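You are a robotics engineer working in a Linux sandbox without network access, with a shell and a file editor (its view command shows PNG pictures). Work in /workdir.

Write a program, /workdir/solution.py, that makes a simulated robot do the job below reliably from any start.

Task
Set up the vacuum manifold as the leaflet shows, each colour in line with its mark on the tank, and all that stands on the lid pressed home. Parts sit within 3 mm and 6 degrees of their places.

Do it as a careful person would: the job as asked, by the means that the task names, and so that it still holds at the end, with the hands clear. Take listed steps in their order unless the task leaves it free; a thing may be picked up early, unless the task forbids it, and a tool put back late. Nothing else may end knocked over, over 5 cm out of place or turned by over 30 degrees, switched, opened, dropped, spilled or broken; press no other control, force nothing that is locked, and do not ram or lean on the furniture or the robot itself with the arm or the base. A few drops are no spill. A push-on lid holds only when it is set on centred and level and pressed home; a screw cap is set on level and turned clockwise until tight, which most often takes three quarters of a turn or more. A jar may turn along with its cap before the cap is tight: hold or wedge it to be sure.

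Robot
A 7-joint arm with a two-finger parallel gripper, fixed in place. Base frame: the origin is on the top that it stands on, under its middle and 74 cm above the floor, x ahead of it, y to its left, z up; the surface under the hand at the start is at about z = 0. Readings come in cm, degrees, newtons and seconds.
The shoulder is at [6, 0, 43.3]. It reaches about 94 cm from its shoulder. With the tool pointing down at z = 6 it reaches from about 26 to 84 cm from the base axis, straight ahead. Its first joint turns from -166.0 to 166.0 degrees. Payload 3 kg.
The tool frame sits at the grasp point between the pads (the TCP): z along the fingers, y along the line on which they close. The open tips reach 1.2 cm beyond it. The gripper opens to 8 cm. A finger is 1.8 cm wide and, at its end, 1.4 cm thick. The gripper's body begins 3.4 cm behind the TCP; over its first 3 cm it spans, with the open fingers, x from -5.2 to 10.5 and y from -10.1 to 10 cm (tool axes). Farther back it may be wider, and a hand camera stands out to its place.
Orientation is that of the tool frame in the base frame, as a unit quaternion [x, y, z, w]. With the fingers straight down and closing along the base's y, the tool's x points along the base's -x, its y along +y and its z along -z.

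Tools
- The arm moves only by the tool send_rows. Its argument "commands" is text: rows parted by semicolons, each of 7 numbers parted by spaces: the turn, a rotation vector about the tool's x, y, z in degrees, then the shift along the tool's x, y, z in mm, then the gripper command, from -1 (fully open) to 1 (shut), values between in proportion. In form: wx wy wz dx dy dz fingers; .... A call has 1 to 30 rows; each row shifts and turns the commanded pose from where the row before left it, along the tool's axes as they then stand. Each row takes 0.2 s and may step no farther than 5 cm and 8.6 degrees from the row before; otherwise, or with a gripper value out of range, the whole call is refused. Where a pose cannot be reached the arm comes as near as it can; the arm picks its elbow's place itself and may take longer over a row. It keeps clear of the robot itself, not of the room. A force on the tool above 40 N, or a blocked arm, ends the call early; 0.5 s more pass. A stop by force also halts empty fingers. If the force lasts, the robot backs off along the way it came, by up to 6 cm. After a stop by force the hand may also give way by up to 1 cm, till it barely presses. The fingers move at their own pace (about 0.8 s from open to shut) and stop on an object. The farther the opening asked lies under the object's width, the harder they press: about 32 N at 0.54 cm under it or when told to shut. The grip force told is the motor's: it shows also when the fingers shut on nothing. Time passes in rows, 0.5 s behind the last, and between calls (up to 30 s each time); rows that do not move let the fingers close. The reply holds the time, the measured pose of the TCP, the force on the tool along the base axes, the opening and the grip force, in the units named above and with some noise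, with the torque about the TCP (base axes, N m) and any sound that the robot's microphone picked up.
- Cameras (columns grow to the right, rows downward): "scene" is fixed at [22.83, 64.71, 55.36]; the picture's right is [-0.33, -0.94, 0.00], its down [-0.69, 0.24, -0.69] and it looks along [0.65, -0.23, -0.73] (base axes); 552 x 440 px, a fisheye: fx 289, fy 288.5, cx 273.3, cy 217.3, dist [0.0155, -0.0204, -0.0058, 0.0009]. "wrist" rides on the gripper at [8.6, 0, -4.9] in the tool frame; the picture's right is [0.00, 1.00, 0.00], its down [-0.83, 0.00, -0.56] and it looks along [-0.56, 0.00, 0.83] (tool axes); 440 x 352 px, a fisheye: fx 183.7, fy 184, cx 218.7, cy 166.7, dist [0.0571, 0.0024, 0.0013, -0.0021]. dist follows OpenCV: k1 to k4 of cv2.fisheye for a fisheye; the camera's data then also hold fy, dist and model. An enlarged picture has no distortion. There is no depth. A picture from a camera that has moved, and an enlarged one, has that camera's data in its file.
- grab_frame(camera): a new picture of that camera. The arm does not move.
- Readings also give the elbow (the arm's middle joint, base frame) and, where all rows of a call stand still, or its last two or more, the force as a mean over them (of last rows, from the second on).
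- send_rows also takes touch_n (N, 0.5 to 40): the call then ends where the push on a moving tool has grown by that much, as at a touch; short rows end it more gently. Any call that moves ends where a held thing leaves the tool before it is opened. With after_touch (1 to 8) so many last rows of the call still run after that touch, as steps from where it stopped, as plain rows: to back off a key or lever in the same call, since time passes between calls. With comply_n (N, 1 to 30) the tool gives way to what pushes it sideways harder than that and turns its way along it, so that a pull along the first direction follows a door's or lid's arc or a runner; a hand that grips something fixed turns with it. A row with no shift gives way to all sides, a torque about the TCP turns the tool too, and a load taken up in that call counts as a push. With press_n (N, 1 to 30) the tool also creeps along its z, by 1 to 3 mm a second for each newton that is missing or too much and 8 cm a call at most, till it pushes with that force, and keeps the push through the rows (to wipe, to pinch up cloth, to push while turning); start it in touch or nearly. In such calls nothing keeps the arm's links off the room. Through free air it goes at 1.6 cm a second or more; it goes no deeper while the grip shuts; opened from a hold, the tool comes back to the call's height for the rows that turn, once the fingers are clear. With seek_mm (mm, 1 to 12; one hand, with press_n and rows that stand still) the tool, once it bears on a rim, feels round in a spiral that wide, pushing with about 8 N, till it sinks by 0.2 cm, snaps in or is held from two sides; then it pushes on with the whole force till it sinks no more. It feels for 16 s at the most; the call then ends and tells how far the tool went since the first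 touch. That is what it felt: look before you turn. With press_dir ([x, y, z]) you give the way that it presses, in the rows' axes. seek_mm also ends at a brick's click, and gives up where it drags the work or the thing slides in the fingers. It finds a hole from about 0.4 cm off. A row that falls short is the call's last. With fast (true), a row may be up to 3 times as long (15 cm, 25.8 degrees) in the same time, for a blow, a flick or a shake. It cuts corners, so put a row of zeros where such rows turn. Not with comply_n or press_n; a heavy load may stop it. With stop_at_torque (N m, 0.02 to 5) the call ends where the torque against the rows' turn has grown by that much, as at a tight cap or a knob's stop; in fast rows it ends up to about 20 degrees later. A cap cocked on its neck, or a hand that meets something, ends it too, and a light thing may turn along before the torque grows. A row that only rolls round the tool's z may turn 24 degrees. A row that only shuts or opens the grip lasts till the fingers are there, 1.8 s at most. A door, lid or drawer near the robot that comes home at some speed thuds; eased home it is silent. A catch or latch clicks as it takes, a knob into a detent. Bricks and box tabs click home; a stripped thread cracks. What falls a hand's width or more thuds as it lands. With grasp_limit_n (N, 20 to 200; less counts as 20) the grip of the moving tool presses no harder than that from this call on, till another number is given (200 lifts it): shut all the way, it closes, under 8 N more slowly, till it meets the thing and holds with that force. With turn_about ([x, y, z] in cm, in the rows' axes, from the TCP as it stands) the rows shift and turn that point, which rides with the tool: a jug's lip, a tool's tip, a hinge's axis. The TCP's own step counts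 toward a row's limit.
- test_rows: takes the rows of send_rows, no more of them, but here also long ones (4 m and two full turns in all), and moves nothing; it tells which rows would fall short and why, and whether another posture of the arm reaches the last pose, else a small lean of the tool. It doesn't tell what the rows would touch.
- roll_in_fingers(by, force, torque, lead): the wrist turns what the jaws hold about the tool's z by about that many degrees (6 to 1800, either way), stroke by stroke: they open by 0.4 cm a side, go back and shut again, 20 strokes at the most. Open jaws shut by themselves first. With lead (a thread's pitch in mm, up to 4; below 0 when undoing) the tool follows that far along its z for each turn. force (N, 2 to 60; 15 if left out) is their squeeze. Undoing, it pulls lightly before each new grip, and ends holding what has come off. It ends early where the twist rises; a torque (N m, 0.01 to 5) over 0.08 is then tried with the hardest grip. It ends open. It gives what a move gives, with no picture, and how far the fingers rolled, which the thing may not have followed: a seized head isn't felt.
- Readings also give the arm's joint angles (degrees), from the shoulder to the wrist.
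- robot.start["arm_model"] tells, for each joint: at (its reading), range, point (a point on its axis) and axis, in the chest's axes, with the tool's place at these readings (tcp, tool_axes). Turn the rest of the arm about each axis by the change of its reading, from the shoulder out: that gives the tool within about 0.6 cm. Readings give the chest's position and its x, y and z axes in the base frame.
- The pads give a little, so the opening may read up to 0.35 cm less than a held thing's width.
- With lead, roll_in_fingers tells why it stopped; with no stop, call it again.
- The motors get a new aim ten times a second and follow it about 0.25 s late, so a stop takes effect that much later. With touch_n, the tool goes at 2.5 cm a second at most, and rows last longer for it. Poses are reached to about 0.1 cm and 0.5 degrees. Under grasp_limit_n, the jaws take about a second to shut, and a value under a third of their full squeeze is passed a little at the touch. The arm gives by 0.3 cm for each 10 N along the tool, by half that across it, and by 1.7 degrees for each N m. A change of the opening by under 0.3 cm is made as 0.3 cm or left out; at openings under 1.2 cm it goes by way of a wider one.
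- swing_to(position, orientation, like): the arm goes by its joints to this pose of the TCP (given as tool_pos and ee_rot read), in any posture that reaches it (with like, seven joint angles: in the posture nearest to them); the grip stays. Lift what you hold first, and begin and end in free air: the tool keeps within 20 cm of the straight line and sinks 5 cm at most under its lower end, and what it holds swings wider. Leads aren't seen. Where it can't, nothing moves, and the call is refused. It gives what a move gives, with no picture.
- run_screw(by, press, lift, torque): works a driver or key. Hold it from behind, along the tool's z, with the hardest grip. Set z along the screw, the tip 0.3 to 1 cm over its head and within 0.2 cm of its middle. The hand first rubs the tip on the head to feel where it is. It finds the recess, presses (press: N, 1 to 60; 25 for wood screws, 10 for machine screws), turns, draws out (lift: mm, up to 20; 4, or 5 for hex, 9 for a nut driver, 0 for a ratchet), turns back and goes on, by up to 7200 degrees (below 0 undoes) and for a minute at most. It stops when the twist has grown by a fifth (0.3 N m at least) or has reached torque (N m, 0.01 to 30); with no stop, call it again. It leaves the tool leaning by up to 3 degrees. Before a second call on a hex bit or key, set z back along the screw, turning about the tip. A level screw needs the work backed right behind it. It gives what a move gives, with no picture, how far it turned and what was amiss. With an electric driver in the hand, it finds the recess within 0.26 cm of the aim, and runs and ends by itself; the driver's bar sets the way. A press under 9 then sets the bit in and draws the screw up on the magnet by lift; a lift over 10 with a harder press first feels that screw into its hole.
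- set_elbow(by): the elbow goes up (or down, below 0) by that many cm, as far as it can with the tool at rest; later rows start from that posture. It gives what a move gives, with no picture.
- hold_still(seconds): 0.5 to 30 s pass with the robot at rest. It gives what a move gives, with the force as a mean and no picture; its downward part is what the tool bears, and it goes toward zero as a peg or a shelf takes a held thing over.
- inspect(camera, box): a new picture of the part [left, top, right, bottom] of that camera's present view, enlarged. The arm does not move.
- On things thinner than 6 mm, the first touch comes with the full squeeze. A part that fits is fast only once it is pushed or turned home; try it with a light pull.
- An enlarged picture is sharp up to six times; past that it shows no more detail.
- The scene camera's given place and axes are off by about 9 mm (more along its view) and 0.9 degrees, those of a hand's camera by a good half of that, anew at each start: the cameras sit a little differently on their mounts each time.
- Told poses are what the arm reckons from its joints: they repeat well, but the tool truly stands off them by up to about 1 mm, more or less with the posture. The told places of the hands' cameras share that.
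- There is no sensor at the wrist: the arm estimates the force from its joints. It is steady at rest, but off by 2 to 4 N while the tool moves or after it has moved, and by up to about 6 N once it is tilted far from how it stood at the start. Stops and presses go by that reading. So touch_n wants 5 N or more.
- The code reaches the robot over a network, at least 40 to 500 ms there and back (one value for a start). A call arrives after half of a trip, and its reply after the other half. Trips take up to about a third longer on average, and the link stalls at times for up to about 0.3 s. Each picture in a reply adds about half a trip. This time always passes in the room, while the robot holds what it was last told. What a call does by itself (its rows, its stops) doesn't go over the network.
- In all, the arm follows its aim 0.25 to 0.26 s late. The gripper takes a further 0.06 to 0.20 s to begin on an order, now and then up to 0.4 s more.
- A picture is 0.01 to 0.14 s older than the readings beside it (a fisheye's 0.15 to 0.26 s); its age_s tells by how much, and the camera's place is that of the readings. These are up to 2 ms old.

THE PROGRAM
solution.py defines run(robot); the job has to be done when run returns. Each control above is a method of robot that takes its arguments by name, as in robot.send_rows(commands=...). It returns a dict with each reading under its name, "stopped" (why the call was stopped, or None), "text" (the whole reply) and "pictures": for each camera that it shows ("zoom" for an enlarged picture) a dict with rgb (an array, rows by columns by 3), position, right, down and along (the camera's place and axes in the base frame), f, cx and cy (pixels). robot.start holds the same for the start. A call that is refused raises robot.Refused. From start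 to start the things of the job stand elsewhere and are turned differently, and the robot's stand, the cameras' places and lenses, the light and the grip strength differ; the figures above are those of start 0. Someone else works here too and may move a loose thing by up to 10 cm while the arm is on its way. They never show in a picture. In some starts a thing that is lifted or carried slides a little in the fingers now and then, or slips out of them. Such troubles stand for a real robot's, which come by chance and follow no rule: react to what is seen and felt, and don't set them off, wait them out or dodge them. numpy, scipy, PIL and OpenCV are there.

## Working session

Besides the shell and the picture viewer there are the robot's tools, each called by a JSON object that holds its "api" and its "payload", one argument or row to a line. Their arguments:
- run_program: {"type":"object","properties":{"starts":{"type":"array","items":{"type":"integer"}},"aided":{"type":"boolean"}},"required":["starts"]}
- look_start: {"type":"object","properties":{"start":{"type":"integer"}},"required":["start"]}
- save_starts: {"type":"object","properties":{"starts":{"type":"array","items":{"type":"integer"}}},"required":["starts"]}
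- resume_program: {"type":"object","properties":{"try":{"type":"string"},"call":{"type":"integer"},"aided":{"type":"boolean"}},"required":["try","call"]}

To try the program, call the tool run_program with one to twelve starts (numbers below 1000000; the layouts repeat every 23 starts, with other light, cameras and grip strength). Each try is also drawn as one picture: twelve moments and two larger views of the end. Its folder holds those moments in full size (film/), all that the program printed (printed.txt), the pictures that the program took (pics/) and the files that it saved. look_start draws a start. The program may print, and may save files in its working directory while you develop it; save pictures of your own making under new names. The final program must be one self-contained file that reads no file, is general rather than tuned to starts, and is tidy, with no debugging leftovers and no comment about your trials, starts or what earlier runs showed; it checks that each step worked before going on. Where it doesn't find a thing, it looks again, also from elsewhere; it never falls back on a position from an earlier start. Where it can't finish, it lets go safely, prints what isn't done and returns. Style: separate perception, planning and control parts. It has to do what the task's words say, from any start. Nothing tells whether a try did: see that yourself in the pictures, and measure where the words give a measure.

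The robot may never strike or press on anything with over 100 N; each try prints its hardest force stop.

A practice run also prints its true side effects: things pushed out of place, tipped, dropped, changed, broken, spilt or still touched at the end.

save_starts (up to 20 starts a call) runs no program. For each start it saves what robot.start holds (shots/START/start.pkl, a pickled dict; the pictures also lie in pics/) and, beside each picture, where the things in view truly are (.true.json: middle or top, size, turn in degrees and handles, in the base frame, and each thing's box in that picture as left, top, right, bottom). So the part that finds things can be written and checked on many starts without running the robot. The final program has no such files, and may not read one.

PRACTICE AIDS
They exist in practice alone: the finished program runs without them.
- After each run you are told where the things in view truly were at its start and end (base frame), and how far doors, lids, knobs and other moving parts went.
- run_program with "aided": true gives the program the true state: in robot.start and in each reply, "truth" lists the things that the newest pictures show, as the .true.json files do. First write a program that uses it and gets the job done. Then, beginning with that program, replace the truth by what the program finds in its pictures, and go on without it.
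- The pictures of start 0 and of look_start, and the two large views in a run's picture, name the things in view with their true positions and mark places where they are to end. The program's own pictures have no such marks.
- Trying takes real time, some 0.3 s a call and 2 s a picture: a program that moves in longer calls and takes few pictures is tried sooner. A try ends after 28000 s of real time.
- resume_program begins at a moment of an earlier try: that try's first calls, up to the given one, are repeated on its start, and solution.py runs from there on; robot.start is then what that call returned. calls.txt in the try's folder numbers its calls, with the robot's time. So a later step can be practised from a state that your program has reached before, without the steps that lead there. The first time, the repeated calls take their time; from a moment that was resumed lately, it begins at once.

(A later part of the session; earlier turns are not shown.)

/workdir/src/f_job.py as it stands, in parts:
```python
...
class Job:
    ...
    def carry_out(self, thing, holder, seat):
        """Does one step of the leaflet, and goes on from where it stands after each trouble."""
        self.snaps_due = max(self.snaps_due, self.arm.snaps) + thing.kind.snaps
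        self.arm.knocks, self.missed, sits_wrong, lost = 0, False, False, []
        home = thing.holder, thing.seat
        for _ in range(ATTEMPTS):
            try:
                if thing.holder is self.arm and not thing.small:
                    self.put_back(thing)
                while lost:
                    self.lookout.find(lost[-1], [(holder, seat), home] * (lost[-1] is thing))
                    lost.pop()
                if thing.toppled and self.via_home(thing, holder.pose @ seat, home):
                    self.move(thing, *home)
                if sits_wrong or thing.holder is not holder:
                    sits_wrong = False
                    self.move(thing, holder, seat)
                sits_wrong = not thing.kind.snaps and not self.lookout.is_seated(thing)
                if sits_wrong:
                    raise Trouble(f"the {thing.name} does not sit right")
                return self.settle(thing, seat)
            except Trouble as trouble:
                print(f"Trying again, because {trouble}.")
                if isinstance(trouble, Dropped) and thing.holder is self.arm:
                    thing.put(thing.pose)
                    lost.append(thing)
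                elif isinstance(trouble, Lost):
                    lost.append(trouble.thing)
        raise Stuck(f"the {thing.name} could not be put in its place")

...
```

```bash
cd /workdir; for d in runs/034_start{13,2,4,21}; do echo "== $d"; grep -v "thud\|not right\|it slipped out\|TRUE held\| slid " $d/events.txt | sed 's/Trying again, because//; s/array//; s/  */ /g' | cut -c1-135; done
```

```text
== runs/034_start13
29 stopped in row 5: the held thing left the tool [34.5, 10.1, 9.5, 133.6, -3.3, 31.9, -0.8]
38 the carrier is not where it was.
60 GAVE UP carrier the carrier is nowhere to be seen [([48.0, 36.2, 4.1], 22, -153.0)]
== runs/034_start2
48 SLIP yellow vial at [77.73 0.13 20.78]
54 TRUE seated yellow vial [ 0.91 -0.63 -1.36] yaw -0.4 tilt 0/0.0
59 the hand touched something on its way to the yellow vial.
63 the hand touched something on its way to the yellow vial.
67 the hand touched something on its way to the yellow vial.
71 the hand touched something on its way to the yellow vial.
75 the hand touched something on its way to the yellow vial.
79 the hand touched something on its way to the yellow vial.
83 the hand touched something on its way to the yellow vial.
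83 GAVE UP yellow vial the yellow vial could not be put in its place [([77.6, 0.9, 4.7], 0, -170.0)]
147 SLIP stopper at [42.53 -1.59 17.83]
165 FOUND stopper [40.25 -0.52 2.43] went [-4.78 1.74] tilt 90 calls 12 err (([-0.05, 0.02, 0.07]), 90)
165 RELAY stopper phi 90 lean -15 op 3.1 to [ 78.3 -12. ]
190 FOUND stopper [ 78.43 -11.25 0.64] went [1.37 0.85] tilt 89 calls 13 err (([-0.03, 0.05, -0.04]), 90)
197 PUT toppled stopper into lid lean 85
208 RECOVERED stopper
240 SLIP red tap at [69.51 -3.29 16.73]
265 FOUND red tap [72.85 -9.42 0.65] went [ 3.08 -5.57] tilt 90 calls 19 err (([-0.05, 0.02, 0.05]), 90)
265 RELAY red tap phi -90 lean 0 op 4.6 to [ 79. -12.]
271 the red tap is not where it was.
289 FOUND red tap [72.79 -9.38 0.63] went [-0.06 0.05] tilt 90 calls 18 err (([0.01, 0.08, 0.07]), 90)
289 RELAY red tap phi -90 lean 0 op 4.6 to [ 79. -12.]
295 the red tap is not where it was.
309 FOUND red tap [72.79 -9.32 0.65] went [-0. 0.05] tilt 91 calls 14 err (([0.01, 0.02, 0.05]), 90)
309 RELAY red tap phi -90 lean 0 op 4.6 to [ 79. -12.]
315 the red tap is not where it was.
333 FOUND red tap [72.74 -9.31 0.65] went [-0.05 0.02] tilt 90 calls 18 err (([-0.04, 0.01, 0.05]), 90)
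333 RELAY red tap phi -90 lean 0 op 4.6 to [ 79. -12.]
339 the red tap is not where it was.
353 FOUND red tap [72.73 -9.31 0.65] went [-0.01 -0. ] tilt 90 calls 14 err (([-0.03, 0.01, 0.05]), 90)
353 RELAY red tap phi -90 lean 0 op 4.6 to [ 79. -12.]
359 the red tap is not where it was.
373 FOUND red tap [72.69 -9.29 0.63] went [-0.04 0.02] tilt 90 calls 14 err (([0.01, 0.09, 0.07]), 90)
373 RELAY red tap phi -90 lean 0 op 4.6 to [ 79. -12.]
379 the red tap is not where it was.
399 FOUND red tap [72.64 -9.27 0.65] went [-0.05 0.02] tilt 90 calls 20 err (([-0.04, 0.07, 0.05]), 90)
399 RELAY red tap phi -90 lean 0 op 4.6 to [ 79. -12.]
405 the red tap is not where it was.
405 GAVE UP red tap the red tap could not be put in its place [([72.6, -9.2, 0.7], 90, -101.0)]
418 SLIP yellow tap at [61.84 3.29 15.23]
458 FOUND yellow tap [61.84 6.67 1.45] went [0.85 3.53] tilt 116 calls 35 err (([-0.24, 0.03, 0.15]), 115)
458 RELAY yellow tap phi 0 lean 0 op 3.9 to [51. 1.22]
489 FOUND yellow tap [51.25 0.29 0.79] went [-0.08 0.3 ] tilt 94 calls 21 err (([-0.35, 0.01, 0.31]), 95)
494 PUT toppled yellow tap into lid lean 50
503 sought tap True [-0.17 -0.09 0.15]
509 twist yellow tap 87.2
536 RECOVERED yellow tap
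547 SLIP green tap at [56.88 -3.69 14.3 ]
564 FOUND green tap [52.88 -1.02 1.32] went [-1.5 1.61] tilt 111 calls 17 err (([ 0.12, -0.28, -0.32]), 111)
564 RELAY green tap phi -90 lean 0 op 4.8 to [ 79. -16.]
587 FOUND green tap [ 79.11 -15.72 1.31] went [1.89 0.01] tilt 111 calls 14 err (([ 0.09, -0.28, -0.31]), 111)
587 RELAY green tap phi 0 lean 0 op 3.9 to [ 79. -16.]
612 FOUND green tap [ 79.08 -15.77 1.33] went [ 0.02 -0.06] tilt 111 calls 14 err (([ 0.12, -0.23, -0.33]), 111)
612 RELAY green tap phi 0 lean 0 op 3.9 to [ 79. -16.]
637 FOUND green tap [ 79.07 -15.77 1.33] went [ 0.06 -0.09] tilt 111 calls 14 err (([ 0.13, -0.33, -0.33]), 111)
637 RELAY green tap phi 0 lean 0 op 3.9 to [ 79. -16.]
676 FOUND green tap [ 79.04 -15.7 1.31] went [ 0.05 -0.04] tilt 111 calls 28 err (([ 0.06, -0.3 , -0.31]), 111)
676 GAVE UP green tap there is no free way to the green tap [([79.1, -16.0, 1.0], 111, -92.0)]
691 SLIP blue tap at [57.7 -5.12 17.37]
702 FOUND blue tap [58.85 -2.11 0.65] went [3.26 3.43] tilt 90 calls 11 err (([-0.55, 0.21, 0.05]), 90)
702 GAVE UP blue tap there is no free way to the blue tap [([58.3, -1.9, 0.7], 90, -16.0)]
715 SLIP yellow cartridge at [34.85 -5.47 17.33]
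748 FOUND yellow cartridge [37.07 -6.32 1.97] went [ 0.32 -1.63] tilt 69 calls 25 err (([ 0.03, 0.02, -0.37]), 69)
748 GAVE UP yellow cartridge there is no free way to the yellow cartridge [([37.1, -6.3, 1.6], 69, 173.0)]
== runs/034_start4
53 SLIP green vial at [44.91 38.31 16.31]
103 FOUND green vial [44.3 38.5 2.9] went [-2.22 0.61] tilt 1 calls 45 err (([ 0., -0., 0.]), 0)
120 RECOVERED green vial
139 sought lid True [ 0.03 -0.01 0.19]
184 SLIP stopper at [31.53 31.47 14.08]
190 TRUE seated stopper [-0.08 -1.24 -0.21] yaw 89.0 tilt 90/0.0
203 FOUND stopper [28.32 30.62 2.46] went [-5.59 -0.5 ] tilt 91 calls 13 err (([-0.02, -0.02, 0.04]), 90)
203 RELAY stopper phi 60 lean 0 op 3.6 to [39. 40.]
225 FOUND stopper [38.6 39.45 0.68] went [-1.31 0.02] tilt 88 calls 11 err (([ 0. , -0.05, 0.02]), 90)
230 PUT toppled stopper into lid lean 70
242 sought stopper True [ 0.06 -0.16 0.13]
246 RECOVERED stopper
260 SLIP stopper at [36.36 23.12 15.38]
276 FOUND stopper [35.53 23.07 1.25] went [-1.88 -0.03] tilt 0 calls 11 err (([-0.03, -0.07, 0.05]), 0)
299 RECOVERED stopper
310 SLIP red tap at [55.41 58.38 21.44]
411 GAVE UP red tap the red tap has fallen and is nowhere to be seen [([63.8, 52.4, -73.3], 90, 62.0)]
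423 SLIP yellow tap at [43.01 53.26 21.45]
443 FOUND yellow tap [44.85 58.01 0.64] went [1.77 5.55] tilt 90 calls 14 err (([-0.65, -0.01, 0.06]), 90)
450 PUT toppled yellow tap into vial tray lean 75
485 twist yellow tap 168.3
520 RECOVERED yellow tap
531 SLIP green tap at [55.8 49.39 15.13]
553 FOUND green tap [48.28 51.74 2.44] went [-7.78 4.29] tilt 90 calls 15 err (([ 0.02, -0.04, 0.06]), 90)
553 RELAY green tap phi -90 lean 0 op 4.6 to [39. 36.]
559 the green tap is not where it was.
573 FOUND green tap [48.17 51.78 2.43] went [-0.11 0.05] tilt 90 calls 14 err (([ 0.03, -0.08, 0.07]), 90)
573 RELAY green tap phi -90 lean 0 op 4.6 to [39. 36.]
579 the green tap is not where it was.
601 FOUND green tap [48.04 51.81 2.44] went [-0.13 0.03] tilt 90 calls 22 err (([ 0.06, -0.01, 0.06]), 90)
601 RELAY green tap phi -90 lean 0 op 4.6 to [39. 36.]
607 the green tap is not where it was.
630 FOUND green tap [48.01 51.81 2.45] went [-0.03 -0.01] tilt 91 calls 23 err (([-0.01, -0.01, 0.05]), 90)
630 RELAY green tap phi -90 lean 0 op 4.6 to [39. 36.]
636 the green tap is not where it was.
650 FOUND green tap [47.92 51.86 2.45] went [-0.09 0.05] tilt 91 calls 14 err (([-0.02, -0.06, 0.05]), 90)
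650 RELAY green tap phi -90 lean 0 op 4.6 to [39. 36.]
656 the green tap is not where it was.
676 FOUND green tap [47.91 51.85 2.45] went [-0.01 -0. ] tilt 91 calls 20 err (([-0.01, -0.05, 0.05]), 90)
676 RELAY green tap phi -90 lean 0 op 4.6 to [39. 36.]
682 the green tap is not where it was.
704 FOUND green tap [47.87 51.9 2.43] went [-0.04 0.05] tilt 90 calls 22 err (([0.03, 0. , 0.07]), 90)
704 RELAY green tap phi -90 lean 0 op 4.6 to [39. 36.]
710 the green tap is not where it was.
710 GAVE UP green tap the green tap could not be put in its place [([47.8, 51.9, 2.5], 90, -105.0)]
723 SLIP blue tap at [46.2 51.92 14.73]
751 FOUND blue tap [44.59 56.26 1.47] went [-2.47 5.1 ] tilt 116 calls 22 err (([-0.19, -0.26, -0.27]), 116)
751 RELAY blue tap phi 0 lean 0 op 3.9 to [39. 37.21]
783 FOUND blue tap [39.55 35.9 1.33] went [ 0.27 -0.09] tilt 111 calls 21 err (([-0.25, -0.2 , -0.33]), 111)
788 PUT toppled blue tap into lid lean 60
801 twist blue tap 50.3
824 RECOVERED blue tap
835 SLIP yellow cartridge at [41.6 30.82 13.9 ]
852 FOUND yellow cartridge [44.09 30.43 0.9 ] went [ 1.11 -1.81] tilt 88 calls 11 err (([ 0.01, -0.03, 0. ]), 88)
852 GAVE UP yellow cartridge there is no free way to the yellow cartridge [([44.1, 30.4, 0.9], 88, -67.0)]
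864 SLIP blue cartridge at [36.64 27.2 22.42]
891 FOUND blue cartridge [36.96 29.88 3.3 ] went [0.52 5.28] tilt 0 calls 17 err (([-0.06, -0.08, 0. ]), 0)
909 RECOVERED blue cartridge
== runs/034_start21
101 SLIP stopper at [23.7 40. 23.22]
116 FOUND stopper [20.77 39.78 2.43] went [-4.77 0.23] tilt 90 calls 10 err (([0.03, 0.02, 0.07]), 90)
116 RELAY stopper phi 90 lean 0 op 3.1 to [31.35 47.39]
119 the hand touched something on its way to the stopper.
119 RELAY stopper phi 90 lean 0 op 3.1 to [31.35 47.39]
125 the stopper is not where it was.
142 FOUND stopper [19.92 39.73 2.44] went [-0.85 -0.05] tilt 90 calls 12 err (([ 0.08, 0.07, -0.04]), 90)
142 RELAY stopper phi 90 lean 0 op 3.1 to [31.35 47.39]
145 the hand touched something on its way to the stopper.
145 RELAY stopper phi 90 lean 0 op 3.1 to [31.35 47.39]
151 the stopper is not where it was.
256 GAVE UP stopper the stopper has fallen and is nowhere to be seen [([15.4, 114.6, -73.3], 90, -170.0)]
287 SLIP red tap at [48.85 57.76 23.45]
294 TRUE seated red tap [-0.75 -2.02 0.11] yaw 17.3 tilt 111/0.0
309 FOUND red tap [46.81 61.74 3.14] went [-2.55 5.62] tilt 112 calls 15 err (([-0.21, -0.24, -0.34]), 111)
309 RELAY red tap phi 15 lean -15 op 4.0 to [35. 44.]
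332 FOUND red tap [35.26 44. 1.33] went [-0.16 -0.62] tilt 111 calls 11 err (([-0.06, -0.3 , -0.33]), 111)
332 RELAY red tap phi 0 lean 0 op 3.9 to [35. 44.]
355 FOUND red tap [35.22 44.18 1.33] went [0.02 0. ] tilt 111 calls 11 err (([-0.02, -0.28, -0.33]), 111)
355 RELAY red tap phi 0 lean 0 op 3.9 to [35. 44.]
378 FOUND red tap [35.02 44.23 1.32] went [-0.08 -0.11] tilt 111 calls 11 err (([-0.02, -0.23, -0.32]), 111)
378 RELAY red tap phi 0 lean 0 op 3.9 to [35. 44.]
401 FOUND red tap [35.09 44.25 1.33] went [ 0. -0.06] tilt 112 calls 11 err (([-0.09, -0.25, -0.33]), 111)
401 GAVE UP red tap there is no free way to the red tap [([35.0, 44.0, 1.0], 111, -120.0)]
415 SLIP yellow tap at [43.81 49.89 20.18]
435 FOUND yellow tap [42.75 54.02 2.94] went [-1.3 5.02] tilt 106 calls 20 err (([-0.25, -0.12, -0.14]), 111)
435 RELAY yellow tap phi 90 lean 0 op 4.8 to [63. 52.]
446 stopped in row 17: the held thing left the tool [28.1, 28.0, 19.6, 106.3, -12.5, 47.7, -80.7]
464 FOUND yellow tap [56.8 56.51 1.43] went [ 7.82 11.53] tilt 115 calls 13 err (([ 0.3 , 0.19, -0.33]), 115)
464 RELAY yellow tap phi 15 lean 0 op 4.1 to [63. 52.]
490 FOUND yellow tap [62.84 51.98 1.31] went [ 0.53 -0.05] tilt 111 calls 13 err (([ 0.36, 0.12, -0.31]), 111)
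490 RELAY yellow tap phi 0 lean 0 op 3.9 to [63. 52.]
515 FOUND yellow tap [62.72 51.93 1.31] went [-0.01 -0.05] tilt 111 calls 14 err (([ 0.28, 0.17, -0.31]), 111)
515 RELAY yellow tap phi 0 lean 0 op 3.9 to [63. 52.]
540 FOUND yellow tap [62.66 52.02 1.32] went [-0.02 0.04] tilt 112 calls 14 err (([ 0.34, 0.08, -0.32]), 111)
540 RELAY yellow tap phi 0 lean 0 op 3.9 to [63. 52.]
565 FOUND yellow tap [62.69 52.02 1.32] went [-0.01 -0.01] tilt 111 calls 14 err (([ 0.31, 0.08, -0.32]), 111)
565 GAVE UP yellow tap there is no free way to the yellow tap [([63.0, 52.1, 1.0], 111, 1.0)]
576 SLIP green tap at [51.97 61.76 18.34]
582 TRUE seated green tap [-0.1 0.07 0.1 ] yaw 6.2 tilt 111/0.0
597 FOUND green tap [52.86 65.09 3.14] went [3.68 3.58] tilt 112 calls 15 err (([-0.26, -0.19, -0.34]), 111)
597 RELAY green tap phi 60 lean -30 op 4.6 to [27. 12.]
622 FOUND green tap [27.18 11.52 1.31] went [-1.57 -0.03] tilt 111 calls 12 err (([-0.18, -0.12, -0.31]), 111)
622 RELAY green tap phi 0 lean -30 op 3.9 to [23. 16.]
648 FOUND green tap [23.1 15.72 1.34] went [0.07 0.03] tilt 112 calls 13 err (([-0.2 , 0.28, -0.34]), 111)
648 RELAY green tap phi 0 lean -30 op 3.9 to [23. 16.]
670 FOUND green tap [22.99 15.72 1.34] went [-0.04 -0.02] tilt 112 calls 12 err (([-0.19, 0.28, -0.34]), 111)
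670 RELAY green tap phi 0 lean -30 op 3.9 to [23. 16.]
692 FOUND green tap [23.12 15.75 1.34] went [ 0.02 -0. ] tilt 112 calls 12 err (([-0.22, 0.25, -0.34]), 111)
692 GAVE UP green tap there is no free way to the green tap [([22.9, 16.0, 1.0], 111, 120.0)]
705 SLIP blue tap at [44.78 62.11 17.77]
726 FOUND blue tap [42.38 64.9 1.47] went [-4.21 3.59] tilt 116 calls 14 err (([-0.28, -0.2 , -0.27]), 116)
726 GAVE UP blue tap there is no free way to the blue tap [([42.1, 64.7, 1.2], 116, -167.0)]
```

```bash
cd /workdir; for d in runs/034_start{9,18}; do echo "== $d"; grep -v "thud\|not right\|it slipped out\|TRUE held\| slid " $d/events.txt | sed 's/Trying again, because//; s/array//; s/  */ /g; s/went \[[^]]*\] //; s/calls [0-9]* //' | cut -c1-110 | awk '{k=$2 $3 $4 $5; if ($2=="SLIP") delete seen; if (seen[k]++<2) print}'; done; grep -h "cpu" runs/034*/log.txt
```

```text
== runs/034_start9
52 SLIP green vial at [58.28 4. 15.32]
67 FOUND green vial [61.06 4.39 2.9 ] tilt 0 err (([0.04, 0.01, 0. ]), 0)
85 RECOVERED green vial
148 SLIP stopper at [44.82 5.21 19.45]
197 FOUND stopper [42.07 9.81 2.26] tilt 2 err (([ 0.03, -0.01, 0.84]), 180)
218 the stopper did not go in.
232 the stopper did not go in.
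302 GAVE UP stopper the stopper could not be put in its place [([63.0, -5.1, 14.0], 179, -139.0)]
320 SLIP stopper at [43.2 13.1 16.29]
326 TRUE seated stopper [-2.84 0.46 -0.82] yaw 136.6 tilt 180/0.0
338 FOUND stopper [46.94 16.77 0.58] tilt 0 err None
358 the stopper did not go in.
381 sought stopper False [-0.26 0.01 1.04]
382 the stopper did not go in.
404 sought stopper False [-0.26 -0.02 1.07]
427 sought stopper False [0.41 0.06 1.18]
451 sought stopper False [0.34 0.11 1.01]
470 sought stopper True [ 0.25 0.04 -0.29]
498 sought stopper False [0.38 0.1 1.1 ]
499 GAVE UP stopper the stopper could not be put in its place [([42.0, 9.1, 3.1], 180, -63.0)]
518 SLIP red tap at [68.8 10.42 19.71]
546 FOUND red tap [71.81 12. 2.44] tilt 90 err (([-0.51, 0.3 , 0.06]), 90)
546 RELAY red tap phi 90 lean 0 op 4.6 to [79. 0.]
554 the red tap is not where it was.
582 FOUND red tap [71.78 11.95 2.44] tilt 90 err (([-0.48, 0.35, 0.06]), 90)
582 RELAY red tap phi 90 lean 0 op 4.6 to [79. 0.]
590 the red tap is not where it was.
618 FOUND red tap [71.8 11.96 2.43] tilt 90 err (([-0.5 , 0.34, 0.07]), 90)
656 FOUND red tap [71.78 11.95 2.44] tilt 90 err (([-0.48, 0.35, 0.06]), 90)
692 FOUND red tap [71.84 11.94 2.46] tilt 91 err (([-0.54, 0.36, 0.04]), 90)
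730 FOUND red tap [71.84 11.94 2.44] tilt 90 err (([-0.54, 0.26, 0.06]), 90)
766 FOUND red tap [71.82 11.92 2.45] tilt 91 err (([-0.52, 0.28, 0.05]), 90)
774 GAVE UP red tap the red tap could not be put in its place [([71.3, 12.3, 2.5], 90, -33.0)]
788 SLIP yellow tap at [61.26 10.05 18.77]
805 FOUND yellow tap [63.51 10.08 2.44] tilt 90 err (([-0.21, 0.52, 0.06]), 90)
805 RELAY yellow tap phi 0 lean 0 op 3.9 to [83. -4.]
837 FOUND yellow tap [82.98 -3.32 0.61] tilt 90 err (([ 0.02, -0.58, 0.09]), 90)
837 RELAY yellow tap phi 0 lean 0 op 3.9 to [79. 0.]
863 FOUND yellow tap [78.36 -0.06 0.61] tilt 90 err (([0.54, 0.06, 0.09]), 90)
889 FOUND yellow tap [78.73 0.18 0.65] tilt 89 err (([0.57, 0.02, 0.05]), 90)
896 PUT toppled yellow tap into vial tray lean 60
930 twist yellow tap 165.5
965 RECOVERED yellow tap
976 SLIP green tap at [75.72 15.53 19.25]
998 FOUND green tap [76.78 19.72 1.28] tilt 1 err (([-0.28, -0.22, 0.62]), 180)
1021 TRUE turn green tap [ 0.03 -0.03 -0.72] yaw 178.5 tilt 180/0.0
1021 twist green tap 78.8
1025 the hand touched something on its way to the green tap.
1029 TRUE turn green tap [ 0.03 -0.03 -0.76] yaw -177.9 tilt 180/0.0
1029 twist green tap 82.3
1033 the hand touched something on its way to the green tap.
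1037 twist green tap 81.1
1046 twist green tap 81.8
1055 twist green tap 93.1
1064 twist green tap 94.1
1073 the green tap is not where it was.
1073 GAVE UP green tap the green tap could not be put in its place [([49.5, -6.8, 12.5], 180, -76.0)]
1084 SLIP blue tap at [68.56 16.69 16.65]
1102 FOUND blue tap [68.12 20. 1.47] tilt 63 err (([ 0.38, -0.8 , -0.27]), 116)
1110 PUT toppled blue tap into lid lean 50
1124 the lid is not where it was.
1130 the lid is not where it was.
1155 GAVE UP blue tap the blue tap could not be put in its place [([46.7, -6.9, 12.5], 180, -49.0)]
1166 SLIP yellow cartridge at [39.81 3.77 14. ]
1173 TRUE seated yellow cartridge [-0.93 2.21 1.76] yaw 124.6 tilt 89/0.0
1185 FOUND yellow cartridge [41.63 5.96 2.64] tilt 89 err (([ 0.07, 0.04, -0.04]), 89)
1185 RELAY yellow cartridge phi -75 lean 15 op 7.8 to [83. -4.]
1211 FOUND yellow cartridge [82.92 -4.4 0.88] tilt 88 err (([-0.02, 0. , 0.02]), 88)
1218 PUT toppled yellow cartridge into yellow tap lean 50
1229 sought cartridge True [-0.07 -0.01 -0.12]
1234 the yellow cartridge did not go in.
1234 PUT toppled yellow cartridge into yellow tap lean 50
1247 the yellow cartridge did not go in.
1267 sought cartridge False [0.49 0.06 1.05]
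1288 sought cartridge False [0.45 0.09 1.15]
1309 sought cartridge False [0.58 0.09 1.13]
1330 sought cartridge False [0.49 0.05 1.04]
1351 sought cartridge False [0.52 0.02 1.13]
1352 GAVE UP yellow cartridge the yellow cartridge could not be put in its place [([56.8, -5.9, 19.6], 11, -19
1357 withdraw the arm fell short of its aim
1388 sought cartridge False [-0.07 0.4 1.19]
1389 the green cartridge did not go in.
1410 sought cartridge True [0.05 0.4 0.03]
1415 the green cartridge did not go in.
1434 the arm fell short of its aim.
1449 sought cartridge True [ 0.04 0.25 -0.13]
1475 sought cartridge True [-0.05 0.44 -0.18]
1516 sought cartridge False [0.01 0.28 1.25]
1538 sought cartridge True [-0.04 0.36 0.03]
1543 GAVE UP green cartridge the green cartridge could not be put in its place [([49.2, -6.4, 18.5], 1, 93.0)]
1560 the cartridge tray is not where it was.
1576 GAVE UP blue cartridge the cartridge tray is nowhere to be seen [([44.1, 5.0, 4.3], 0, 162.0)]
== runs/034_start18
51 SLIP yellow vial at [ 59.43 -40.14 17.2 ]
115 FOUND yellow vial [ 59.54 -39.86 2.9 ] tilt 0 err (([-0.04, -0.04, 0. ]), 0)
135 RECOVERED yellow vial
146 SLIP blue vial at [ 62.94 -36.09 14.59]
153 TRUE seated blue vial [ 1.87 -0.66 -1.34] yaw -0.0 tilt 0/0.0
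198 FOUND blue vial [ 64.3 -34.8 2.9] tilt 2 err (([-0.7, -0.2, 1.8]), 0)
203 the hand touched something on its way to the blue vial.
207 the hand touched something on its way to the blue vial.
228 GAVE UP blue vial the blue vial could not be put in its place [([63.6, -35.0, 4.7], 0, 143.0)]
311 SLIP stopper at [ 44.8 -19.83 22.81]
325 FOUND stopper [ 46.34 -20.31 2.44] tilt 90 err None
325 RELAY stopper phi 75 lean 0 op 3.3 to [ 62.39 -51.65]
328 the hand touched something on its way to the stopper.
328 RELAY stopper phi 75 lean 0 op 3.3 to [ 62.39 -51.65]
354 FOUND stopper [ 62.09 -52.06 0.65] tilt 89 err None
361 PUT toppled stopper into lid lean 60
373 RECOVERED stopper
386 SLIP red tap at [ 59.09 -32.27 21.45]
405 FOUND red tap [ 58.1 -29.01 2.44] tilt 90 err (([-0.1 , 0.01, 0.06]), 90)
405 RELAY red tap phi 0 lean -15 op 3.9 to [ 62.33 -50.83]
430 FOUND red tap [ 63.37 -51.93 0.63] tilt 90 err (([-0.07, 0.03, 0.07]), 90)
437 PUT toppled red tap into vial tray lean 60
471 sought tap True [-0.16 0.16 0.16]
478 twist red tap 12.5
490 twist red tap 3.8
509 RECOVERED red tap
520 SLIP yellow tap at [ 55.91 -28.53 17.74]
526 TRUE seated yellow tap [ 2.46 -0.71 1.05] yaw -2.1 tilt 179/0.0
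538 FOUND yellow tap [ 58.83 -23.63 1.36] tilt 1 err (([-0.13, 0.03, 0.54]), 179)
566 sought tap False [ 0.32 -0.18 1.05]
567 the yellow tap did not go in.
590 sought tap False [ 0.24 -0.2 1.08]
591 the yellow tap did not go in.
711 GAVE UP yellow tap the yellow tap could not be put in its place [([43.6, -41.0, 15.4], 176, -103.0)]
731 SLIP green tap at [ 61.16 -32.55 19.54]
756 FOUND green tap [ 64.45 -31.88 3.13] tilt 111 err (([-0.35, 0.08, -0.33]), 111)
756 RELAY green tap phi -90 lean 0 op 4.8 to [ 63. -52.]
762 the hand touched something on its way to the green tap.
762 RELAY green tap phi -90 lean 0 op 4.8 to [ 63. -52.]
767 the hand touched something on its way to the green tap.
787 GAVE UP green tap the green tap could not be put in its place [([64.1, -31.8, 2.8], 111, 132.0)]
799 SLIP blue tap at [ 50.68 -32.15 22.32]
809 FOUND blue tap [ 48.98 -34.83 0.8 ] tilt 95 err (([ 0.12, -0.27, 0.3 ]), 95)
809 GAVE UP blue tap there is no free way to the blue tap [([49.1, -35.1, 1.1], 95, 142.0)]
[62 102] cpu 17 wall 185 snaps 0
[833 1713] cpu 248 wall 3402 snaps 5
[750 1702] cpu 295 wall 3283 snaps 4
[729 1588] cpu 271 wall 3060 snaps 2
[911 1938] cpu 277 wall 3821 snaps 6
[1578 3012] cpu 330 wall 7030 snaps 2
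```

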